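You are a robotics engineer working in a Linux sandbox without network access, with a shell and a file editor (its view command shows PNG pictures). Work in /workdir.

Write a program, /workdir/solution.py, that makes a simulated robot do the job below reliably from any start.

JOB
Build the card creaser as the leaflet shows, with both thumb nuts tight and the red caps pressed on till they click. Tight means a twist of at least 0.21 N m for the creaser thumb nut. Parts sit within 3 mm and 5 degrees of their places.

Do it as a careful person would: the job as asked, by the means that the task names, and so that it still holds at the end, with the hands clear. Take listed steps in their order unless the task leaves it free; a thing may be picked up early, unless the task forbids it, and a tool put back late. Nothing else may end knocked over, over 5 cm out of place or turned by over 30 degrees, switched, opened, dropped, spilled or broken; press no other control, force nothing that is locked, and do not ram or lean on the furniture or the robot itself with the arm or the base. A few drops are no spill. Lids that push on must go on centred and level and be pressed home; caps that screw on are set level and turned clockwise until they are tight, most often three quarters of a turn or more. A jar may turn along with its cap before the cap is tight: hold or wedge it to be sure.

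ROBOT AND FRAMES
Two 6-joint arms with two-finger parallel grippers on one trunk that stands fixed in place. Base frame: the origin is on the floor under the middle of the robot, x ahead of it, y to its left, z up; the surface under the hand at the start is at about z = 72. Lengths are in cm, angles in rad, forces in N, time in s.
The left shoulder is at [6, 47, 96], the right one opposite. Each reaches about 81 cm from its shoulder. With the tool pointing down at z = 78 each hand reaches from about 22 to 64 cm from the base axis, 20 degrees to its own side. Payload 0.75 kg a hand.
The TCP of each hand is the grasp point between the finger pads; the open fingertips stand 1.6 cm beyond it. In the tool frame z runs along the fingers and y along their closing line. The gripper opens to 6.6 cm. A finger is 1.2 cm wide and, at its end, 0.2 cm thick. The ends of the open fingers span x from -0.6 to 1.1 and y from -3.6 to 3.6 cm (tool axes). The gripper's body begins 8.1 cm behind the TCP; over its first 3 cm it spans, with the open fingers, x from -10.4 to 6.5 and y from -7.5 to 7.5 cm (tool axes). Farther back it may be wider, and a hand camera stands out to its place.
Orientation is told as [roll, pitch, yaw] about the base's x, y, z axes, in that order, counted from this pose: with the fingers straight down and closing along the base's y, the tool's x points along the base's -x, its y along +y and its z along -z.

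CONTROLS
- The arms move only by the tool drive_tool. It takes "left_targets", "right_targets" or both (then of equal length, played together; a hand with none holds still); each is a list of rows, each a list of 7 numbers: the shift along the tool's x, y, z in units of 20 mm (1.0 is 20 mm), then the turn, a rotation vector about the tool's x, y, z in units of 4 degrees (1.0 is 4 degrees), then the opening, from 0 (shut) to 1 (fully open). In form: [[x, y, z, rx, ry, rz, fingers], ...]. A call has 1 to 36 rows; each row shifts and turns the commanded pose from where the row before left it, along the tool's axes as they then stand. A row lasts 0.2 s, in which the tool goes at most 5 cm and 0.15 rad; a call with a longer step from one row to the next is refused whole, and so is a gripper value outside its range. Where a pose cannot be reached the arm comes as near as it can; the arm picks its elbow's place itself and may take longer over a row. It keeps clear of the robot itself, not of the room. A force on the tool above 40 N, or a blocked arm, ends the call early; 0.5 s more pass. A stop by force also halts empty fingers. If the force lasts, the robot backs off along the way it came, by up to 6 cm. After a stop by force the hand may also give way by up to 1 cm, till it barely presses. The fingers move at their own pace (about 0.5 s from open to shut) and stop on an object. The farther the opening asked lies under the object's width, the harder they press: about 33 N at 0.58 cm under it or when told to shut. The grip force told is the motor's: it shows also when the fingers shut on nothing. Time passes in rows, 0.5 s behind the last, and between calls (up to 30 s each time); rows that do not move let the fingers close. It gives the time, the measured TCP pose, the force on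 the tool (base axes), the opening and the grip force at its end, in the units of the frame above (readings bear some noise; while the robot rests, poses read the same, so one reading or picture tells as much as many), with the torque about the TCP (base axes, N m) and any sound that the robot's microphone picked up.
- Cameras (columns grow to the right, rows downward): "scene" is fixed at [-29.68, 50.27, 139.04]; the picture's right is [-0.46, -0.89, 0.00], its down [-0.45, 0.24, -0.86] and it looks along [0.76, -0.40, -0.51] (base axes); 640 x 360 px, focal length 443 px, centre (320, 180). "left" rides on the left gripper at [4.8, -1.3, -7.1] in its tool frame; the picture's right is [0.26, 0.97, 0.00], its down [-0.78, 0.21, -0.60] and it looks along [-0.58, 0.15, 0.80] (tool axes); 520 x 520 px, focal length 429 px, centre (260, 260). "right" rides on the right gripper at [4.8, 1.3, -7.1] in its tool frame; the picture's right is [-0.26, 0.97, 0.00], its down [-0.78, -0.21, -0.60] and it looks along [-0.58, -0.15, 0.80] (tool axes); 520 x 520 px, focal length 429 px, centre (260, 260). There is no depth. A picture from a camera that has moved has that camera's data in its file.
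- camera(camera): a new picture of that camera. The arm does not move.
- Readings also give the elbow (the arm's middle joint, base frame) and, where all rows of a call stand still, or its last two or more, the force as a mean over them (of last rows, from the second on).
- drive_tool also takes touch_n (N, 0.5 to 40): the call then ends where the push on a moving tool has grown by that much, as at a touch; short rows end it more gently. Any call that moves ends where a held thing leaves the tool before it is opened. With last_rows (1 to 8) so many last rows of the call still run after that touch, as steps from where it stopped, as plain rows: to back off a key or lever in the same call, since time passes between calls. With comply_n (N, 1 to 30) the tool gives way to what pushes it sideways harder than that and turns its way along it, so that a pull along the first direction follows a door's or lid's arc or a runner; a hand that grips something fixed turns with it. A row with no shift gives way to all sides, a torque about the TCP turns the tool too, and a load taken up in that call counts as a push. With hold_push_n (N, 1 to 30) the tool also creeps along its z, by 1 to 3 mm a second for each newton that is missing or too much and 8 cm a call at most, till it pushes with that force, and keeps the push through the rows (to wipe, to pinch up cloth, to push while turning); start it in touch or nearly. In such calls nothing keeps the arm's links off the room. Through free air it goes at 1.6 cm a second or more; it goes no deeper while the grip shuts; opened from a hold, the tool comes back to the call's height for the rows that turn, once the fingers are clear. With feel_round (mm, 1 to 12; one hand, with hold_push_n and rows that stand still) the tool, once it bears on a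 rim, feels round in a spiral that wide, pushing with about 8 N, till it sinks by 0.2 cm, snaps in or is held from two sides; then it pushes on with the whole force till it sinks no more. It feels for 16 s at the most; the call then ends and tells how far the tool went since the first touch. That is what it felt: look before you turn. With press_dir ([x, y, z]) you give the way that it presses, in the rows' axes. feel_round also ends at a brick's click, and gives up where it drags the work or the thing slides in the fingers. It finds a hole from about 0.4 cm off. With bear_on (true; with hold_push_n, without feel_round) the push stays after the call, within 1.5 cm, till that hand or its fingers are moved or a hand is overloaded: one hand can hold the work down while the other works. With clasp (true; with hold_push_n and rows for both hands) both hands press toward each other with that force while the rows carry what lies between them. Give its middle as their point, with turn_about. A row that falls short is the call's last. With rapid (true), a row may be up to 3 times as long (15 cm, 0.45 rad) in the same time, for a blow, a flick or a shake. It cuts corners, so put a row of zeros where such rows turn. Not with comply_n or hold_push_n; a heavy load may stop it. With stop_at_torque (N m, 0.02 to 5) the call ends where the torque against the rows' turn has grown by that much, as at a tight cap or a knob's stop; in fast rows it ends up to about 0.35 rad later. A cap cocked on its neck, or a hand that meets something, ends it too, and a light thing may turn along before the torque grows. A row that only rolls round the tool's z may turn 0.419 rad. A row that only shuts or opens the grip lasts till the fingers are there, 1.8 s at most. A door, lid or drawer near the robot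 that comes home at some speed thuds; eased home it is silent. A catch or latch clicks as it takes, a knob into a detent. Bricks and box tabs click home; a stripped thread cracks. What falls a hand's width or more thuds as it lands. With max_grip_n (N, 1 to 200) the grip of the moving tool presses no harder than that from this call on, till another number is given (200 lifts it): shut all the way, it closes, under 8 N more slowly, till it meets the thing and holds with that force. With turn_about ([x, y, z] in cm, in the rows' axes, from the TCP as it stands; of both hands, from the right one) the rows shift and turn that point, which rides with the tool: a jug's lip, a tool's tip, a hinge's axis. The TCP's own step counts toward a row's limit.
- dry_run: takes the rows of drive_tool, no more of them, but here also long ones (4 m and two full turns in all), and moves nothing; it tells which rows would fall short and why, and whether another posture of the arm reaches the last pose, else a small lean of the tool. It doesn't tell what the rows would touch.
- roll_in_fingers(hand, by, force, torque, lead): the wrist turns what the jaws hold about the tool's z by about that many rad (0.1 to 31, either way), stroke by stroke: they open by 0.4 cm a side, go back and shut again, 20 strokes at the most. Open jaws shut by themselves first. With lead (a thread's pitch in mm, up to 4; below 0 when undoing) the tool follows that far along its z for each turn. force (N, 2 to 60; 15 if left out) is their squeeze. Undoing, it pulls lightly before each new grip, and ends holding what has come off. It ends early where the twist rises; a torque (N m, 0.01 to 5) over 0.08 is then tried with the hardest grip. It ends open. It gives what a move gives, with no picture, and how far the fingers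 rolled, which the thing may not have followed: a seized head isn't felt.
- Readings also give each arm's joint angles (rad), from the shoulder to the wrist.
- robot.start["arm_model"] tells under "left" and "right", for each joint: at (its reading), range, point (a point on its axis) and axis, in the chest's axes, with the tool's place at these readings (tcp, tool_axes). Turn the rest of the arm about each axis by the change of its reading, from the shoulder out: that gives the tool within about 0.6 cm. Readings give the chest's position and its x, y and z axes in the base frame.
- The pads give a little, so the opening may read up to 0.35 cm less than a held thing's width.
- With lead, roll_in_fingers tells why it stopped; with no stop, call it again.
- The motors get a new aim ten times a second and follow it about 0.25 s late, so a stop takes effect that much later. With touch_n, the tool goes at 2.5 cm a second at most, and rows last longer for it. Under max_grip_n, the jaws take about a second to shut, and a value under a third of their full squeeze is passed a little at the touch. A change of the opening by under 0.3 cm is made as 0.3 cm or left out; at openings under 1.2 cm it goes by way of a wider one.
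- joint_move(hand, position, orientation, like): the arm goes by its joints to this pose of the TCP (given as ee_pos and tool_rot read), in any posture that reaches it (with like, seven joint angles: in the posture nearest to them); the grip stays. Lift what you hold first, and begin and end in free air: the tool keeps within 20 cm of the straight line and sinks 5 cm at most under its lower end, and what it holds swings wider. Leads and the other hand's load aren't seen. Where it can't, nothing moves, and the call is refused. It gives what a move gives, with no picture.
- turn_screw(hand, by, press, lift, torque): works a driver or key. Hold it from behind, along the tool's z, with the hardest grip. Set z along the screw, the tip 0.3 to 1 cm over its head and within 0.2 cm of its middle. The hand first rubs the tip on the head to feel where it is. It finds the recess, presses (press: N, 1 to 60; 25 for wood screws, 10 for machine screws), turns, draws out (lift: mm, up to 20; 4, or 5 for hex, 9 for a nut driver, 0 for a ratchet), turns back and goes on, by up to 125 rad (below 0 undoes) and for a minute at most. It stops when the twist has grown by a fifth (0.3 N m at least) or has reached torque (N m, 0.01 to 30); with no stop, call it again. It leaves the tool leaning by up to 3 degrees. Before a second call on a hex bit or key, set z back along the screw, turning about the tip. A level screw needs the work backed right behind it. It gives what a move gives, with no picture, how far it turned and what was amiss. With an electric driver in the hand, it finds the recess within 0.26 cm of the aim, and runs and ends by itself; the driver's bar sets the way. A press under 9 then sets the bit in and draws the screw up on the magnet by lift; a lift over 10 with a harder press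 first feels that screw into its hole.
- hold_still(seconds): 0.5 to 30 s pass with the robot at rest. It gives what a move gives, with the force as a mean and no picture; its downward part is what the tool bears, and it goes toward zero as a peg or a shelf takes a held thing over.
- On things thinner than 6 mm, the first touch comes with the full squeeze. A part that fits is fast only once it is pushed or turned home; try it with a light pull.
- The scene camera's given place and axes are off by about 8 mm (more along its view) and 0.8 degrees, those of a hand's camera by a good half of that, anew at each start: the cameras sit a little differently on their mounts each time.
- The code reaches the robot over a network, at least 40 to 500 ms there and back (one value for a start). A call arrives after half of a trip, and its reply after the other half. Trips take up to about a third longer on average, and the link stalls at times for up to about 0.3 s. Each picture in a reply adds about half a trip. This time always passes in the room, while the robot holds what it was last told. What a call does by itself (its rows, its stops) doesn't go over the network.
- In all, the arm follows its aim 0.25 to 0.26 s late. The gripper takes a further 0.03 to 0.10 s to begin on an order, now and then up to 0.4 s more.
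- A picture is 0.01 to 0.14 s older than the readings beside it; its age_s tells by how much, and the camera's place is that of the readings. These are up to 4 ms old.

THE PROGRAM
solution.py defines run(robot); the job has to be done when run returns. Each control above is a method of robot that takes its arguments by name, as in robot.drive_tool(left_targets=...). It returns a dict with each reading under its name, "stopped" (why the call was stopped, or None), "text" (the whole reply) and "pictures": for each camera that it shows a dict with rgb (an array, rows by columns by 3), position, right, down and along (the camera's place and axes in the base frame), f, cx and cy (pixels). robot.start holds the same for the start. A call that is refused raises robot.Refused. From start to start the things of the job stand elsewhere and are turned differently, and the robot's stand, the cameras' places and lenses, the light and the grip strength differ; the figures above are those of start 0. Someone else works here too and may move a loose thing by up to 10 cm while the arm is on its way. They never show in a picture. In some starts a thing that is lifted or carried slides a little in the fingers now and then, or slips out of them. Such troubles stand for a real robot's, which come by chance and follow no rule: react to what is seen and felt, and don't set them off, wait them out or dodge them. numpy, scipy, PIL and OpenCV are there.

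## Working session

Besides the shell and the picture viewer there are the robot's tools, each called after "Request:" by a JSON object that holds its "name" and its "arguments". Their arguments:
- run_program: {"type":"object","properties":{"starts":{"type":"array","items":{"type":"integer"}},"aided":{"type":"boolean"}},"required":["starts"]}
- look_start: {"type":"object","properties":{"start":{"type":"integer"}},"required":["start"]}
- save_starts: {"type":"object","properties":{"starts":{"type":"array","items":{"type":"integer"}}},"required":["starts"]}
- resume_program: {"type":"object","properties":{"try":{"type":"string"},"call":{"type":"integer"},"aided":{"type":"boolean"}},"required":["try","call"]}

Start 0 reads:
clock: 0.0
left_ee_pos: [27.57, 8.65, 107.03]
left_tool_rot: [0.012, 0.009, -0.003]
left_contact_force: [-0.7, -0.2, -0.1]
left_torque: [0.01, 0.02, -0.02]
left_finger_gap: 6.59
left_finger_force: 0.0
left_joint angles: [1.058, 0.302, 0.0, 1.131, 0.002, 1.724, 1.054]
left_elbow: [13.2, 34.3, 122.9]
right_ee_pos: [44.14, -32.27, 104.4]
right_tool_rot: [0.0, 0.014, 0.003]
right_contact_force: [0.5, -0.2, 0.1]
right_torque: [-0.02, 0.01, -0.01]
right_finger_gap: 6.59
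right_finger_force: 0.0
right_joint angles: [0.367, 0.178, 0.0, 1.396, 0.005, 1.581, 0.363]
right_elbow: [16.38, -43.0, 124.51]
chest position: [-0.01, 0.0, 96.0]
chest axes: [[1.0, 0.0, 0.0], [0.0, 1.0, 0.0], [0.0, 0.0, 1.0]]
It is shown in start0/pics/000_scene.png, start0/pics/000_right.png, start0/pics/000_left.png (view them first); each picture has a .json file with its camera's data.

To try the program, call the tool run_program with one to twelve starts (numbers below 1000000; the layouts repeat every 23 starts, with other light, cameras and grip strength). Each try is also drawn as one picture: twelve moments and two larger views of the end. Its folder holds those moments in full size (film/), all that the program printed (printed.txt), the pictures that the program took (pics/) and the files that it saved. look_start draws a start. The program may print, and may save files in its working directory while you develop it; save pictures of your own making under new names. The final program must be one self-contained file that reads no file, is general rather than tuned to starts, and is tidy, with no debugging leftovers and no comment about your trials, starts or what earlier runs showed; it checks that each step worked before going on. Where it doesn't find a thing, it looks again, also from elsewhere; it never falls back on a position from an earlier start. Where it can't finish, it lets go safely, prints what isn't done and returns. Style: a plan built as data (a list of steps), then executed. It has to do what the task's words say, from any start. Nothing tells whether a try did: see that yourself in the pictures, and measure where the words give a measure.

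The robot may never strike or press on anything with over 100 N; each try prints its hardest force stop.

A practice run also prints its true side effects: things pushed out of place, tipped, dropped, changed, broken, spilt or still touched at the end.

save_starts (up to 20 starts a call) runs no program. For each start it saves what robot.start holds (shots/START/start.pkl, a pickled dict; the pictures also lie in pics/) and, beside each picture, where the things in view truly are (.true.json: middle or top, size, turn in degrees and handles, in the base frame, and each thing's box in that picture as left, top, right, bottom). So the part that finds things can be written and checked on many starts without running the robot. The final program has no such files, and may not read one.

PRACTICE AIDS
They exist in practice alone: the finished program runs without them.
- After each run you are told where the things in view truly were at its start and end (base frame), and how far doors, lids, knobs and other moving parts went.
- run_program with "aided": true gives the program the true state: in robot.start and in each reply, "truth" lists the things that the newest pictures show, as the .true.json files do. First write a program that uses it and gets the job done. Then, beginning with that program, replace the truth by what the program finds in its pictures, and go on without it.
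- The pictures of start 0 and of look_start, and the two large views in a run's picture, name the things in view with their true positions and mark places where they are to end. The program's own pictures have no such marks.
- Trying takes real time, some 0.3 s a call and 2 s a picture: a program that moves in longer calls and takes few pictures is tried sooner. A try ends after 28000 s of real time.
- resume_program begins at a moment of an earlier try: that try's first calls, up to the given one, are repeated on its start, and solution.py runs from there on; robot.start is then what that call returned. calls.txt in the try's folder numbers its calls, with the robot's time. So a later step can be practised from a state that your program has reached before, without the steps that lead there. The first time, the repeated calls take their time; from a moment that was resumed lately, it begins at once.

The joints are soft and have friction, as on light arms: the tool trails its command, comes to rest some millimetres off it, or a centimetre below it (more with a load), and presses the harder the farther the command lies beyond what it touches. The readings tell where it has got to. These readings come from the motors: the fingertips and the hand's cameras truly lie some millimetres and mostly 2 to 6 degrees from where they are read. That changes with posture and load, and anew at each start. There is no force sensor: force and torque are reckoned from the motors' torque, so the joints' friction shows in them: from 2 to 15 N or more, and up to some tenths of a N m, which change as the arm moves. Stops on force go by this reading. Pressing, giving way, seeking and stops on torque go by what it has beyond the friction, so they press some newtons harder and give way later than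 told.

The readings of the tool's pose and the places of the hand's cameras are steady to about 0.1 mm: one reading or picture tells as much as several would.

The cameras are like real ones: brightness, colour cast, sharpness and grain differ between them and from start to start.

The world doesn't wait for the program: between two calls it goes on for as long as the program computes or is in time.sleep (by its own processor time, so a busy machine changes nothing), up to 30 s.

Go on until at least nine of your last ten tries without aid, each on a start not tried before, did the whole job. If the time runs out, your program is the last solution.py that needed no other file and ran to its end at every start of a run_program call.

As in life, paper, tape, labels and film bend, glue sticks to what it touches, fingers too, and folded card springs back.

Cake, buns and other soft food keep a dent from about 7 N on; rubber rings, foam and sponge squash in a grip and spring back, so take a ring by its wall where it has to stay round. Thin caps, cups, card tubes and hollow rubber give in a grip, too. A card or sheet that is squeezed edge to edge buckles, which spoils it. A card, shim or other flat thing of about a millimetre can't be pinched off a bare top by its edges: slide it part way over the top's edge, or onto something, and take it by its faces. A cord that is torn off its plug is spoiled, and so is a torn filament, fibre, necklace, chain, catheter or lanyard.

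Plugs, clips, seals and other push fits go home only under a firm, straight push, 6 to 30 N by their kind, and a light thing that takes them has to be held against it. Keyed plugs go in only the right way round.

```bash
cd /workdir; ls -laR . | head -50; cat start0/pics/*.json; nproc; free -g; python3 -c "import sys,cv2,numpy,scipy;print(sys.version,cv2.__version__,numpy.__version__,scipy.__version__)"
```

```text
.:
total 16
drwxr-xr-x  4 agent agent 4096 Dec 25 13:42 .
drwxr-xr-x 22 root  root  4096 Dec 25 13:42 ..
drwxr-xr-x  2 agent agent 4096 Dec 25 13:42 pics
drwxr-xr-x  3 agent agent 4096 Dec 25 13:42 start0

./pics:
total 8
drwxr-xr-x 2 agent agent 4096 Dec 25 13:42 .
drwxr-xr-x 4 agent agent 4096 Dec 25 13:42 ..

./start0:
total 12
drwxr-xr-x 3 agent agent 4096 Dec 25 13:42 .
drwxr-xr-x 4 agent agent 4096 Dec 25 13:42 ..
drwxr-xr-x 2 agent agent 4096 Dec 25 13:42 pics

./start0/pics:
total 1164
drwxr-xr-x 2 agent agent   4096 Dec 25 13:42 .
drwxr-xr-x 3 agent agent   4096 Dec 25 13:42 ..
-rw-r--r-- 1 agent agent    193 Jan  1  1970 000_left.json
-rw-r--r-- 1 agent agent 402227 Jan  1  1970 000_left.png
-rw-r--r-- 1 agent agent    198 Jan  1  1970 000_right.json
-rw-r--r-- 1 agent agent 369307 Jan  1  1970 000_right.png
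-rw-r--r-- 1 agent agent    198 Jan  1  1970 000_scene.json
-rw-r--r-- 1 agent agent 392387 Jan  1  1970 000_scene.png
{"position": [22.86, 7.26, 114.11], "right": [-0.2523, 0.9676, 0.0127], "down": [0.7814, 0.196, 0.5926], "along": [0.5708, 0.1594, -0.8054], "f": 429.0, "cx": 260.0, "cy": 260.0, "age_s": 0.04}{"position": [39.41, -31.08, 111.59], "right": [0.2539, 0.9673, -0.0053], "down": [0.7841, -0.2026, 0.5866], "along": [0.5663, -0.1532, -0.8099], "f": 429.0, "cx": 260.0, "cy": 260.0, "age_s": 0.04}{"position": [-29.68, 50.27, 139.04], "right": [-0.4632, -0.8863, 0.0], "down": [-0.4548, 0.2377, -0.8583], "along": [0.7607, -0.3976, -0.5131], "f": 443.0, "cx": 320.0, "cy": 180.0, "age_s": 0.073}2
               total        used        free      shared  buff/cache   available
Mem:               3           0           3           0           0           3
Swap:              0           0           0
3.13.15 (main, Aug  5 2026, 12:25:43) [GCC 15.3.0] 4.12.0 2.3.5 1.16.1
```

View /workdir/start0/pics/000_scene.png

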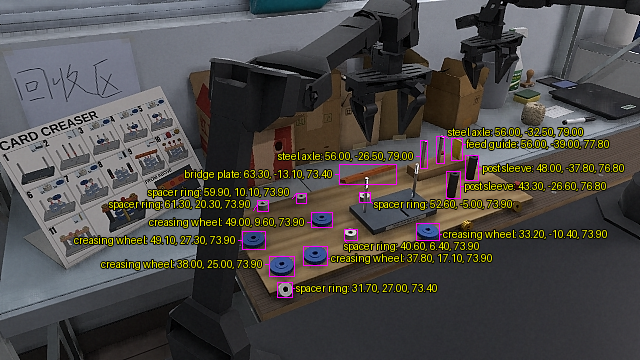

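View /workdir/start0/pics/000_right.png

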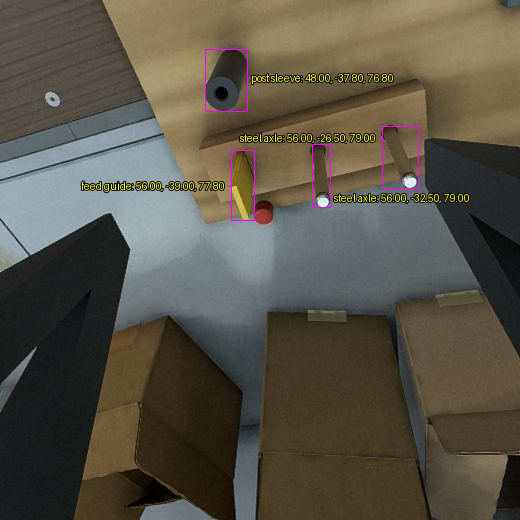

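View /workdir/start0/pics/000_left.png

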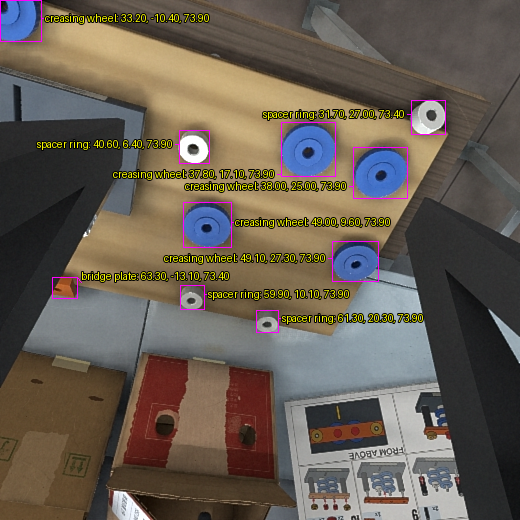

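Request:
{"name": "save_starts", "arguments": {"starts": [0,1,2,3,4,5,6,7,8,9,10,11]}}

```text
shots/0: start.pkl, pics/000_scene.true.json, pics/000_right.true.json, pics/000_left.true.json
shots/1: start.pkl, pics/000_scene.true.json, pics/000_right.true.json, pics/000_left.true.json
shots/2: start.pkl, pics/000_scene.true.json, pics/000_right.true.json, pics/000_left.true.json
shots/3: start.pkl, pics/000_scene.true.json, pics/000_right.true.json, pics/000_left.true.json
shots/4: start.pkl, pics/000_scene.true.json, pics/000_right.true.json, pics/000_left.true.json
shots/5: start.pkl, pics/000_scene.true.json, pics/000_right.true.json, pics/000_left.true.json
shots/6: start.pkl, pics/000_scene.true.json, pics/000_right.true.json, pics/000_left.true.json
shots/7: start.pkl, pics/000_scene.true.json, pics/000_right.true.json, pics/000_left.true.json
shots/8: start.pkl, pics/000_scene.true.json, pics/000_right.true.json, pics/000_left.true.json
shots/9: start.pkl, pics/000_scene.true.json, pics/000_right.true.json, pics/000_left.true.json
shots/10: start.pkl, pics/000_scene.true.json, pics/000_right.true.json, pics/000_left.true.json
shots/11: start.pkl, pics/000_scene.true.json, pics/000_right.true.json, pics/000_left.true.json
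```

Request:
{"name": "look_start", "arguments": {"start": 1}}

```text
clock: 0.0
left_ee_pos: [27.4, 9.17, 107.57]
left_tool_rot: [0.016, 0.009, -0.005]
left_contact_force: [0.6, 0.3, -0.5]
left_torque: [-0.03, -0.02, -0.02]
left_finger_gap: 6.6
left_finger_force: 0.1
left_joint angles: [1.056, 0.284, 0.0, 1.138, 0.0, 1.737, 1.051]
left_elbow: [13.0, 34.7, 123.11]
right_ee_pos: [36.42, -20.43, 102.13]
right_tool_rot: [-0.009, 0.009, 0.003]
right_contact_force: [-0.4, 0.9, -1.0]
right_torque: [-0.01, -0.01, 0.0]
right_finger_gap: 6.6
right_finger_force: 0.1
right_joint angles: [0.719, 0.164, 0.0, 1.492, 0.0, 1.499, 0.712]
right_elbow: [14.09, -39.9, 124.59]
chest position: [-0.01, -0.02, 95.99]
chest axes: [[1.0, -0.0002, 0.0], [0.0002, 1.0, 0.0], [0.0, 0.0, 1.0]]
pictures: runs/002_start1/pics/000_scene.png, runs/002_start1/pics/000_right.png, runs/002_start1/pics/000_left.png
```

```bash
cd /workdir; ls -R shots/0; for f in shots/0/pics/*.true.json; do echo $f; cat $f; echo; done; python3 -c "
import pickle
s=pickle.load(open('shots/0/start.pkl','rb'))
for k,v in s.items():
    if k!='pictures': print(k,':',v)
for k,v in s['pictures'].items():
    print(k,{a:(b if a!='rgb' else b.shape) for a,b in v.items()})
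"
```

```text
shots/0:
pics
start.pkl

shots/0/pics:
000_left.json
000_left.png
000_left.true.json
000_right.json
000_right.png
000_right.true.json
000_scene.json
000_scene.png
000_scene.true.json
shots/0/pics/000_left.true.json
{"time_s": 0.0, "things": [{"name": "steel axle", "centre": [56.0, -26.5, 79.0], "size": [1.0, 1.0, 10.5], "yaw": -90.0, "tilt": 0, "foot_top_z": [73.8, 84.3]}, {"name": "steel axle", "centre": [56.0, -32.5, 79.0], "size": [1.0, 1.0, 10.5], "yaw": -90.0, "tilt": 0, "foot_top_z": [73.8, 84.3]}, {"name": "creasing wheel", "centre": [38.0, 25.0, 73.9], "size": [5.2, 5.2, 1.4], "yaw": -90.0, "tilt": 0, "foot_top_z": [73.2, 74.6], "box": [353, 147, 407, 198]}, {"name": "spacer ring", "centre": [31.7, 27.0, 73.4], "size": [2.8, 2.8, 1.4], "yaw": -179.0, "tilt": 41, "foot_top_z": [72.0, 74.9], "box": [411, 100, 445, 134]}, {"name": "creasing wheel", "centre": [49.0, 9.6, 73.9], "size": [5.2, 5.2, 1.4], "yaw": 179.0, "tilt": 0, "foot_top_z": [73.2, 74.6], "box": [183, 202, 231, 247]}, {"name": "spacer ring", "centre": [52.6, -5.0, 73.9], "size": [2.8, 2.8, 1.4], "yaw": 104.0, "tilt": 0, "foot_top_z": [73.2, 74.6]}, {"name": "creasing wheel", "centre": [33.2, -10.4, 73.9], "size": [5.2, 5.2, 1.4], "yaw": 108.0, "tilt": 0, "foot_top_z": [73.2, 74.6], "box": [0, 0, 41, 41]}, {"name": "spacer ring", "centre": [59.9, 10.1, 73.9], "size": [2.8, 2.8, 1.4], "yaw": 115.0, "tilt": 0, "foot_top_z": [73.2, 74.6], "box": [180, 285, 204, 309]}, {"name": "creasing wheel", "centre": [49.1, 27.3, 73.9], "size": [5.2, 5.2, 1.4], "yaw": -161.0, "tilt": 0, "foot_top_z": [73.2, 74.6], "box": [332, 241, 378, 281]}, {"name": "spacer ring", "centre": [40.6, 6.4, 73.9], "size": [2.8, 2.8, 1.4], "yaw": -33.0, "tilt": 0, "foot_top_z": [73.2, 74.6], "box": [179, 130, 209, 163]}, {"name":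 "creasing wheel", "centre": [37.8, 17.1, 73.9], "size": [5.2, 5.2, 1.4], "yaw": -151.0, "tilt": 0, "foot_top_z": [73.2, 74.6], "box": [281, 122, 335, 176]}, {"name": "spacer ring", "centre": [61.3, 20.3, 73.9], "size": [2.8, 2.8, 1.4], "yaw": -137.0, "tilt": 0, "foot_top_z": [73.2, 74.6], "box": [256, 310, 278, 332]}, {"name": "post sleeve", "centre": [43.3, -26.6, 76.8], "size": [2.4, 2.4, 7.1], "yaw": -52.0, "tilt": 0, "foot_top_z": [73.2, 80.3]}, {"name": "post sleeve", "centre": [48.0, -37.8, 76.8], "size": [2.4, 2.4, 7.1], "yaw": -103.0, "tilt": 0, "foot_top_z": [73.2, 80.3]}, {"name": "bridge plate", "centre": [63.3, -13.1, 73.4], "size": [18.4, 3.4, 1.0], "yaw": -85.0, "tilt": 22, "foot_top_z": [72.0, 74.8], "box": [52, 277, 77, 298]}, {"name": "feed guide", "centre": [56.0, -39.0, 77.8], "size": [0.5, 3.2, 8.0], "yaw": -90.0, "tilt": 0, "foot_top_z": [73.8, 81.8]}]}
shots/0/pics/000_right.true.json
{"time_s": 0.0, "things": [{"name": "steel axle", "centre": [56.0, -26.5, 79.0], "size": [1.0, 1.0, 10.5], "yaw": -90.0, "tilt": 0, "foot_top_z": [73.8, 84.3], "box": [382, 126, 418, 188]}, {"name": "steel axle", "centre": [56.0, -32.5, 79.0], "size": [1.0, 1.0, 10.5], "yaw": -90.0, "tilt": 0, "foot_top_z": [73.8, 84.3], "box": [312, 144, 330, 207]}, {"name": "creasing wheel", "centre": [38.0, 25.0, 73.9], "size": [5.2, 5.2, 1.4], "yaw": -90.0, "tilt": 0, "foot_top_z": [73.2, 74.6]}, {"name": "spacer ring", "centre": [31.7, 27.0, 73.4], "size": [2.8, 2.8, 1.4], "yaw": -179.0, "tilt": 41, "foot_top_z": [72.0, 74.9]}, {"name": "creasing wheel", "centre": [49.0, 9.6, 73.9], "size": [5.2, 5.2, 1.4], "yaw": 179.0, "tilt": 0, "foot_top_z": [73.2, 74.6]}, {"name": "spacer ring", "centre": [52.6, -5.0, 73.9], "size": [2.8, 2.8, 1.4], "yaw": 104.0, "tilt": 0, "foot_top_z": [73.2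, 74.6]}, {"name": "creasing wheel", "centre": [33.2, -10.4, 73.9], "size": [5.2, 5.2, 1.4], "yaw": 108.0, "tilt": 0, "foot_top_z": [73.2, 74.6]}, {"name": "spacer ring", "centre": [59.9, 10.1, 73.9], "size": [2.8, 2.8, 1.4], "yaw": 115.0, "tilt": 0, "foot_top_z": [73.2, 74.6]}, {"name": "creasing wheel", "centre": [49.1, 27.3, 73.9], "size": [5.2, 5.2, 1.4], "yaw": -161.0, "tilt": 0, "foot_top_z": [73.2, 74.6]}, {"name": "spacer ring", "centre": [40.6, 6.4, 73.9], "size": [2.8, 2.8, 1.4], "yaw": -33.0, "tilt": 0, "foot_top_z": [73.2, 74.6]}, {"name": "creasing wheel", "centre": [37.8, 17.1, 73.9], "size": [5.2, 5.2, 1.4], "yaw": -151.0, "tilt": 0, "foot_top_z": [73.2, 74.6]}, {"name": "spacer ring", "centre": [61.3, 20.3, 73.9], "size": [2.8, 2.8, 1.4], "yaw": -137.0, "tilt": 0, "foot_top_z": [73.2, 74.6]}, {"name": "post sleeve", "centre": [43.3, -26.6, 76.8], "size": [2.4, 2.4, 7.1], "yaw": -52.0, "tilt": 0, "foot_top_z": [73.2, 80.3]}, {"name": "post sleeve", "centre": [48.0, -37.8, 76.8], "size": [2.4, 2.4, 7.1], "yaw": -103.0, "tilt": 0, "foot_top_z": [73.2, 80.3], "box": [205, 49, 247, 111]}, {"name": "bridge plate", "centre": [63.3, -13.1, 73.4], "size": [18.4, 3.4, 1.0], "yaw": -85.0, "tilt": 22, "foot_top_z": [72.0, 74.8]}, {"name": "feed guide", "centre": [56.0, -39.0, 77.8], "size": [0.5, 3.2, 8.0], "yaw": -90.0, "tilt": 0, "foot_top_z": [73.8, 81.8], "box": [231, 150, 254, 220]}]}
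shots/0/pics/000_scene.true.json
{"time_s": 0.0, "things": [{"name": "steel axle", "centre": [56.0, -26.5, 79.0], "size": [1.0, 1.0, 10.5], "yaw": -90.0, "tilt": 0, "foot_top_z": [73.8, 84.3], "box": [420, 140, 427, 168]}, {"name": "steel axle", "centre": [56.0, -32.5, 79.0], "size": [1.0, 1.0, 10.5], "yaw": -90.0, "tilt": 0, "foot_top_z": [73.8, 84.3], "box": [436, 136, 444, 163]}, {"name": "creasing wheel", "centre": [38.0, 25.0, 73.9], "size": [5.2, 5.2, 1.4], "yaw": -90.0, "tilt": 0, "foot_top_z": [73.2, 74.6], "box": [269, 256, 294, 276]}, {"name": "spacer ring", "centre": [31.7, 27.0, 73.4], "size": [2.8, 2.8, 1.4], "yaw": -179.0, "tilt": 41, "foot_top_z": [72.0, 74.9], "box": [277, 282, 292, 297]}, {"name": "creasing wheel", "centre": [49.0, 9.6, 73.9], "size": [5.2, 5.2, 1.4], "yaw": 179.0, "tilt": 0, "foot_top_z": [73.2, 74.6], "box": [311, 212, 332, 227]}, {"name": "spacer ring", "centre": [52.6, -5.0, 73.9], "size": [2.8, 2.8, 1.4], "yaw": 104.0, "tilt": 0, "foot_top_z": [73.2, 74.6], "box": [359, 192, 370, 202]}, {"name": "creasing wheel", "centre": [33.2, -10.4, 73.9], "size": [5.2, 5.2, 1.4], "yaw": 108.0, "tilt": 0, "foot_top_z": [73.2, 74.6], "box": [416, 223, 439, 240]}, {"name": "spacer ring", "centre": [59.9, 10.1, 73.9], "size": [2.8, 2.8, 1.4], "yaw": 115.0, "tilt": 0, "foot_top_z": [73.2, 74.6], "box": [296, 193, 306, 203]}, {"name": "creasing wheel", "centre": [49.1, 27.3, 73.9], "size": [5.2, 5.2, 1.4], "yaw": -161.0, "tilt": 0, "foot_top_z": [73.2, 74.6], "box": [242, 231, 265, 249]}, {"name": "spacer ring", "centre": [40.6, 6.4, 73.9], "size": [2.8, 2.8, 1.4], "yaw": -33.0, "tilt": 0, "foot_top_z": [73.2, 74.6], "box": [344, 229, 357, 240]}, {"name": "creasing wheel", "centre": [37.8, 17.1, 73.9], "size": [5.2, 5.2, 1.4], "yaw": -151.0, "tilt":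 0, "foot_top_z": [73.2, 74.6], "box": [303, 246, 327, 265]}, {"name": "spacer ring", "centre": [61.3, 20.3, 73.9], "size": [2.8, 2.8, 1.4], "yaw": -137.0, "tilt": 0, "foot_top_z": [73.2, 74.6], "box": [257, 200, 268, 211]}, {"name": "post sleeve", "centre": [43.3, -26.6, 76.8], "size": [2.4, 2.4, 7.1], "yaw": -52.0, "tilt": 0, "foot_top_z": [73.2, 80.3], "box": [446, 171, 460, 198]}, {"name": "post sleeve", "centre": [48.0, -37.8, 76.8], "size": [2.4, 2.4, 7.1], "yaw": -103.0, "tilt": 0, "foot_top_z": [73.2, 80.3], "box": [465, 155, 478, 180]}, {"name": "bridge plate", "centre": [63.3, -13.1, 73.4], "size": [18.4, 3.4, 1.0], "yaw": -85.0, "tilt": 22, "foot_top_z": [72.0, 74.8], "box": [339, 164, 396, 184]}, {"name": "feed guide", "centre": [56.0, -39.0, 77.8], "size": [0.5, 3.2, 8.0], "yaw": -90.0, "tilt": 0, "foot_top_z": [73.8, 81.8], "box": [451, 138, 462, 160]}]}
stopped : None
text : clock: 0.0
left_ee_pos: [27.57, 8.65, 107.03]
left_tool_rot: [0.012, 0.009, -0.003]
left_contact_force: [-0.7, -0.2, -0.1]
left_torque: [0.01, 0.02, -0.02]
left_finger_gap: 6.59
left_finger_force: 0.0
left_joint angles: [1.058, 0.302, 0.0, 1.131, 0.002, 1.724, 1.054]
left_elbow: [13.2, 34.3, 122.9]
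right_ee_pos: [44.14, -32.27, 104.4]
right_tool_rot: [0.0, 0.014, 0.003]
right_contact_force: [0.5, -0.2, 0.1]
right_torque: [-0.02, 0.01, -0.01]
right_finger_gap: 6.59
right_finger_force: 0.0
right_joint angles: [0.367, 0.178, 0.0, 1.396, 0.005, 1.581, 0.363]
right_elbow: [16.38, -43.0, 124.51]
chest position: [-0.01, 0.0, 96.0]
chest axes: [[1.0, 0.0, 0.0], [0.0, 1.0, 0.0], [0.0, 0.0, 1.0]]
clock : 0.0
left_ee_pos : [27.57, 8.65, 107.03]
left_tool_rot : [0.012, 0.009, -0.003]
left_contact_force : [-0.7, -0.2, -0.1]
left_torque : [0.01, 0.02, -0.02]
left_finger_gap : 6.59
left_finger_force : 0.0
left_joint angles : [1.058, 0.302, 0.0, 1.131, 0.002, 1.724, 1.054]
left_elbow : [13.2, 34.3, 122.9]
right_ee_pos : [44.14, -32.27, 104.4]
right_tool_rot : [0.0, 0.014, 0.003]
right_contact_force : [0.5, -0.2, 0.1]
right_torque : [-0.02, 0.01, -0.01]
right_finger_gap : 6.59
right_finger_force : 0.0
right_joint angles : [0.367, 0.178, 0.0, 1.396, 0.005, 1.581, 0.363]
right_elbow : [16.38, -43.0, 124.51]
chest position : [-0.01, 0.0, 96.0]
chest axes : [[1.0, 0.0, 0.0], [0.0, 1.0, 0.0], [0.0, 0.0, 1.0]]
arm_model : {'left': {'at': [1.05784, 0.30142, 0.0, 1.13132, 0.00227, 1.72439, 1.054], 'range': [[-3.05433, 3.05433], [-1.81514, 1.22173], [0.0, 0.0], [0.03491, 3.10669], [-3.05433, 3.05433], [-1.8326, 2.19911], [-3.05433, 3.05433]], 'point': [[6.0, 47.0, -4.8], [6.0, 47.0, 0.0], [6.0, 47.0, 0.0], [13.16, 34.28, 26.88], [22.88, 17.02, 29.63], [27.74, 8.39, 31.01], [27.64, 8.52, 20.53]], 'axis': [[0.0, 0.0, -1.0], [0.8713, 0.4907, 0.0], [0.0, 0.0, 0.0], [0.8713, 0.4907, 0.0], [-0.4861, 0.863, -0.1376], [0.8715, 0.4905, -0.0023], [0.0096, -0.0124, 0.9999]], 'slides': [False, False, False, False, False, False, False], 'tcp': [27.56, 8.64, 11.03], 'tool_axes': [[-1.0, 0.0033, 0.0089],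 [0.0035, 0.9999, 0.0124], [-0.0088, 0.0124, -0.9999]]}, 'right': {'at': [0.36634, 0.17767, 0.0, 1.39626, 0.00489, 1.58197, 0.36285], 'range': [[-3.05433, 3.05433], [-1.81514, 1.22173], [0.0, 0.0], [0.03491, 3.10669], [-3.05433, 3.05433], [-1.8326, 2.19911], [-3.05433, 3.05433]], 'point': [[6.0, -47.0, -4.81], [6.0, -47.0, 0.0], [6.0, -47.0, 0.0], [16.42, -43.0, 28.48], [35.09, -35.84, 28.41], [44.43, -32.26, 28.38], [44.27, -32.26, 17.91]], 'axis': [[0.0, 0.0, 1.0], [-0.3581, 0.9337, 0.0], [0.0, 0.0, 0.0], [-0.3581, 0.9337, 0.0], [0.9337, 0.3581, -0.0031], [-0.3581, 0.9337, 0.0049], [-0.0151, -0.0005, -0.9999]], 'slides': [False, False, False, False, False, False, False], 'tcp': [44.14, -32.27, 8.41], 'tool_axes': [[-0.9999, -0.0026, 0.0143], [-0.0026, 1.0, -0.0005], [-0.0143, -0.0005, -0.9999]]}}
scene {'position': array([-29.68,  50.27, 139.04]), 'right': array([-0.4632, -0.8863,  0.    ]), 'down': array([-0.4548,  0.2377, -0.8583]), 'along': array([ 0.7607, -0.3976, -0.5131]), 'f': 443.0, 'cx': 320.0, 'cy': 180.0, 'age_s': 0.073, 'rgb': (360, 640, 3)}
right {'position': array([ 39.41, -31.08, 111.59]), 'right': array([ 0.2539,  0.9673, -0.0053]), 'down': array([ 0.7841, -0.2026,  0.5866]), 'along': array([ 0.5663, -0.1532, -0.8099]), 'f': 429.0, 'cx': 260.0, 'cy': 260.0, 'age_s': 0.04, 'rgb': (520, 520, 3)}
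left {'position': array([ 22.86,   7.26, 114.11]), 'right': array([-0.2523,  0.9676,  0.0127]), 'down': array([0.7814, 0.196 , 0.5926]), 'along': array([ 0.5708,  0.1594, -0.8054]), 'f': 429.0, 'cx': 260.0, 'cy': 260.0, 'age_s': 0.04, 'rgb': (520, 520, 3)}
```

View /workdir/runs/002_start1/pics/000_scene.png

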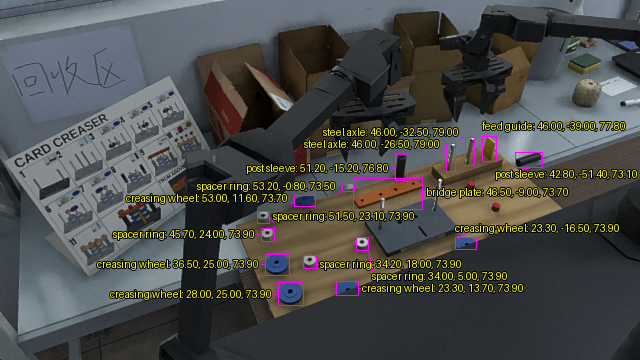

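Request:
{"name": "save_starts", "arguments": {"starts": [12,13,14,15,16,17,18,19,20,21,22,23,24,25,46]}}

```text
shots/12: start.pkl, pics/000_scene.true.json, pics/000_right.true.json, pics/000_left.true.json
shots/13: start.pkl, pics/000_scene.true.json, pics/000_right.true.json, pics/000_left.true.json
shots/14: start.pkl, pics/000_scene.true.json, pics/000_right.true.json, pics/000_left.true.json
shots/15: start.pkl, pics/000_scene.true.json, pics/000_right.true.json, pics/000_left.true.json
shots/16: start.pkl, pics/000_scene.true.json, pics/000_right.true.json, pics/000_left.true.json
shots/17: start.pkl, pics/000_scene.true.json, pics/000_right.true.json, pics/000_left.true.json
shots/18: start.pkl, pics/000_scene.true.json, pics/000_right.true.json, pics/000_left.true.json
shots/19: start.pkl, pics/000_scene.true.json, pics/000_right.true.json, pics/000_left.true.json
shots/20: start.pkl, pics/000_scene.true.json, pics/000_right.true.json, pics/000_left.true.json
shots/21: start.pkl, pics/000_scene.true.json, pics/000_right.true.json, pics/000_left.true.json
shots/22: start.pkl, pics/000_scene.true.json, pics/000_right.true.json, pics/000_left.true.json
shots/23: start.pkl, pics/000_scene.true.json, pics/000_right.true.json, pics/000_left.true.json
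shots/24: start.pkl, pics/000_scene.true.json, pics/000_right.true.json, pics/000_left.true.json
shots/25: start.pkl, pics/000_scene.true.json, pics/000_right.true.json, pics/000_left.true.json
shots/46: start.pkl, pics/000_scene.true.json, pics/000_right.true.json, pics/000_left.true.json
```

```bash
cd /workdir; mkdir -p v; cat > mont.py <<'E'
import sys,cv2,numpy as np
def mont(files,cols,out,scale=1.0,labels=None):
    ims=[cv2.imread(f) if isinstance(f,str) else f for f in files]
    ims=[cv2.resize(i,None,fx=scale,fy=scale,interpolation=cv2.INTER_CUBIC if scale>1 else cv2.INTER_AREA) for i in ims]
    h=max(i.shape[0] for i in ims);w=max(i.shape[1] for i in ims)
    rows=(len(ims)+cols-1)//cols
    M=np.zeros((rows*h,cols*w,3),np.uint8)
    for k,i in enumerate(ims):
        r,c=divmod(k,cols);M[r*h:r*h+i.shape[0],c*w:c*w+i.shape[1]]=i
        if labels: cv2.putText(M,str(labels[k]),(c*w+4,r*h+18),0,0.6,(0,255,255),2)
    cv2.imwrite(out,M)
E
python3 -c "
import cv2
i=cv2.imread('shots/0/pics/000_scene.png')
cv2.imwrite('v/a.png',cv2.resize(i[70:290,0:220],None,fx=5,fy=5,interpolation=cv2.INTER_CUBIC))
cv2.imwrite('v/b.png',cv2.resize(i[110:330,220:560],None,fx=4,fy=4,interpolation=cv2.INTER_CUBIC))
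"
```

```text
(no output)
```

View /workdir/v/a.png

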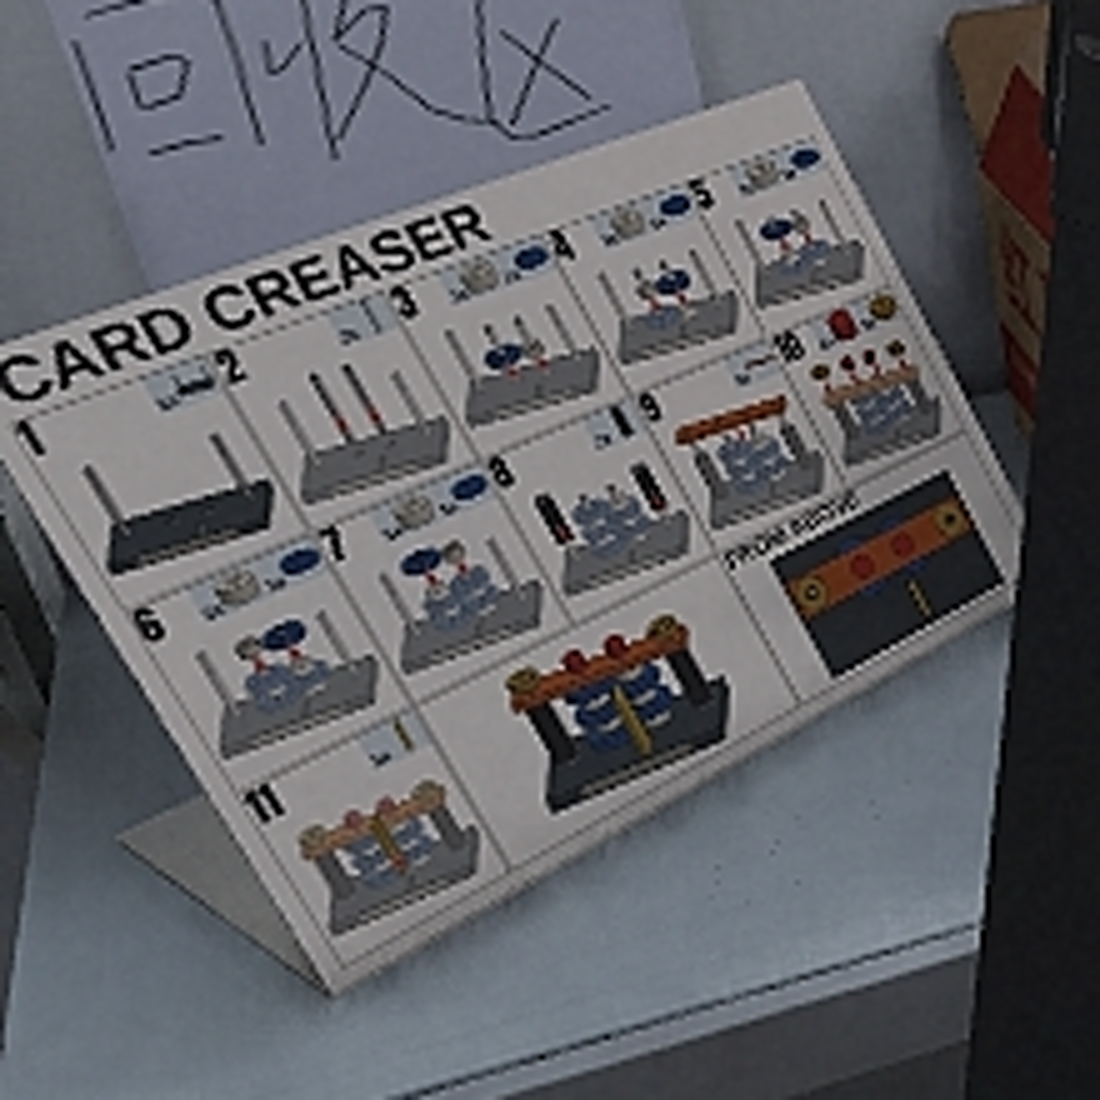

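View /workdir/v/b.png

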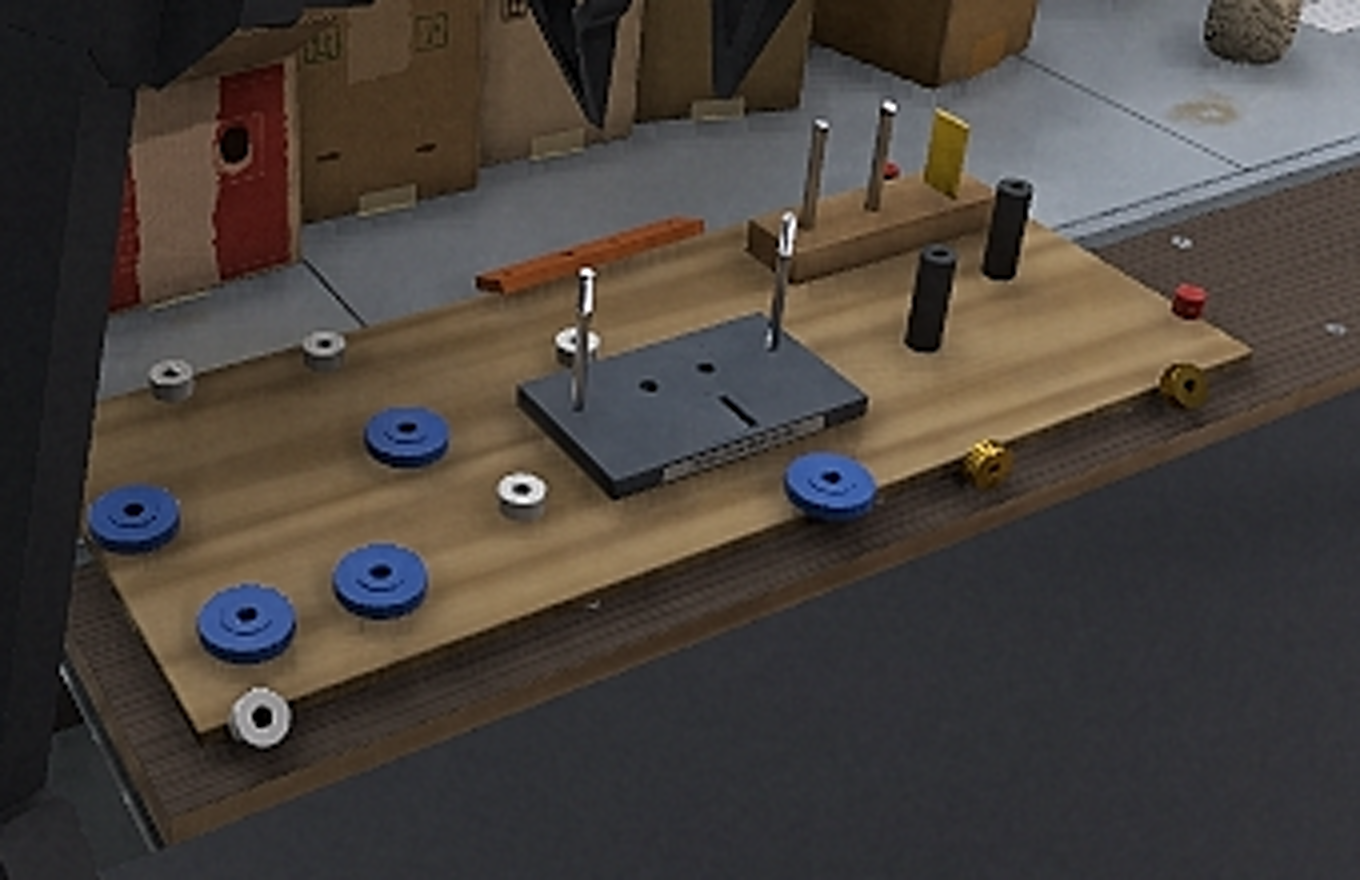

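```bash
cd /workdir; python3 -c "
from mont import *
import cv2
for n,rng in enumerate([range(0,6),range(6,12),range(12,18),list(range(18,23))+[23]]):
    ims=[cv2.imread(f'shots/{s}/pics/000_scene.png')[90:360,170:640] for s in rng]
    mont(ims,2,f'v/m{n}.png',1.7,labels=list(rng))
"
python3 - <<'E'
import json
for s in list(range(26))+[46]:
    t=json.load(open(f'/workdir/shots/{s}/pics/000_scene.true.json'))['things']
    print(s,len(t),'axle',t[0]['centre'],t[0]['yaw'],[ (x['name'][:6],x['centre'],x['tilt']) for x in t if x['tilt']>2 or x['foot_top_z'][0]<73.1])
E
```

```text
0 16 axle [56.0, -26.5, 79.0] -90.0 [('spacer', [31.7, 27.0, 73.4], 41), ('bridge', [63.3, -13.1, 73.4], 22)]
1 16 axle [46.0, -26.5, 79.0] -90.0 [('spacer', [53.2, -0.8, 73.5], 45), ('creasi', [53.0, 11.6, 73.7], 30), ('post s', [42.8, -51.4, 73.1], 90)]
2 16 axle [51.0, -31.5, 79.0] -90.0 [('creasi', [26.6, -6.9, 73.5], 25), ('spacer', [59.2, -1.1, 73.4], 90)]
3 16 axle [56.0, -16.5, 79.0] -90.0 []
4 16 axle [46.0, -16.5, 79.0] -90.0 [('spacer', [53.3, 5.6, 73.4], 39), ('creasi', [53.7, 21.7, 73.5], 23)]
5 16 axle [61.0, -11.5, 79.0] -90.0 [('spacer', [36.6, 39.9, 73.4], 38)]
6 16 axle [56.0, -31.5, 79.0] -90.0 [('creasi', [31.9, -5.9, 73.7], 28), ('creasi', [50.8, 25.8, 73.6], 26)]
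7 16 axle [51.0, -21.5, 79.0] -90.0 [('spacer', [26.7, 17.2, 73.4], 40)]
8 16 axle [61.0, -21.5, 79.0] -90.0 [('spacer', [36.1, 7.0, 73.4], 90), ('spacer', [36.1, 18.8, 73.4], 90), ('post s', [39.7, -44.8, 73.1], 90), ('bridge', [68.0, -9.6, 73.6], 7)]
9 16 axle [51.0, -26.5, 79.0] -90.0 [('post s', [61.4, -10.1, 73.1], 90)]
10 16 axle [51.0, -21.5, 79.0] -90.0 [('creasi', [58.7, 29.1, 73.5], 23), ('bridge', [57.6, -3.3, 73.7], 11)]
11 16 axle [51.0, -36.5, 79.0] -90.0 [('spacer', [59.3, -22.9, 73.4], 90), ('post s', [54.2, -60.4, 73.1], 90)]
12 16 axle [46.0, -21.5, 79.0] -90.0 [('creasi', [53.1, 15.1, 73.7], 29), ('spacer', [53.3, 30.3, 73.4], 42)]
13 16 axle [56.0, -31.5, 79.0] -90.0 [('spacer', [63.7, 20.7, 73.3], 31)]
14 16 axle [46.0, -21.5, 79.0] -90.0 [('spacer', [53.4, 12.3, 73.4], 37)]
15 16 axle [56.0, -31.5, 79.0] -90.0 [('spacer', [41.0, 25.9, 73.4], 38), ('spacer', [31.7, 0.9, 73.4], 40)]
16 16 axle [46.0, -6.5, 79.0] -90.0 [('spacer', [21.8, 11.8, 73.4], 44), ('spacer', [25.3, 50.8, 73.4], 41), ('post s', [37.8, -31.2, 73.1], 90)]
17 16 axle [51.0, -31.5, 79.0] -90.0 [('spacer', [26.6, 3.0, 73.4], 38), ('creasi', [58.0, 15.7, 73.7], 30), ('spacer', [58.7, 3.6, 73.3], 31)]
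18 16 axle [46.0, -16.5, 79.0] -90.0 [('spacer', [53.3, 22.7, 73.4], 41), ('spacer', [53.8, 17.6, 73.4], 90), ('spacer', [21.7, 5.3, 73.4], 43), ('bridge', [52.7, 4.3, 73.7], 7)]
19 16 axle [51.0, -26.5, 79.0] -90.0 [('spacer', [58.4, 0.5, 73.4], 39), ('spacer', [58.5, 21.0, 73.4], 35), ('spacer', [25.8, 6.5, 73.4], 90)]
20 16 axle [56.0, -21.5, 79.0] -90.0 [('post s', [60.7, -44.8, 73.1], 90), ('bridge', [63.0, -9.0, 73.6], 7)]
21 16 axle [51.0, -21.5, 79.0] -90.0 [('post s', [62.0, -36.7, 73.1], 90)]
22 16 axle [51.0, -16.5, 79.0] -90.0 [('spacer', [43.1, 40.8, 73.4], 39), ('creasi', [58.1, 9.1, 73.7], 28), ('spacer', [26.6, 4.5, 73.4], 38)]
23 16 axle [56.0, -26.5, 79.0] -90.0 [('spacer', [31.7, 27.0, 73.4], 41), ('bridge', [63.3, -13.2, 73.4], 22)]
24 16 axle [46.0, -26.5, 79.0] -90.0 [('spacer', [53.2, -0.8, 73.5], 45), ('creasi', [53.0, 11.6, 73.7], 30), ('post s', [42.8, -51.4, 73.1], 90)]
25 16 axle [51.0, -31.5, 79.0] -90.0 [('creasi', [26.6, -6.9, 73.5], 25), ('spacer', [59.2, -1.1, 73.4], 90)]
46 16 axle [56.0, -26.5, 79.0] -90.0 [('spacer', [31.7, 27.0, 73.4], 41), ('bridge', [63.3, -13.1, 73.4], 22)]
```

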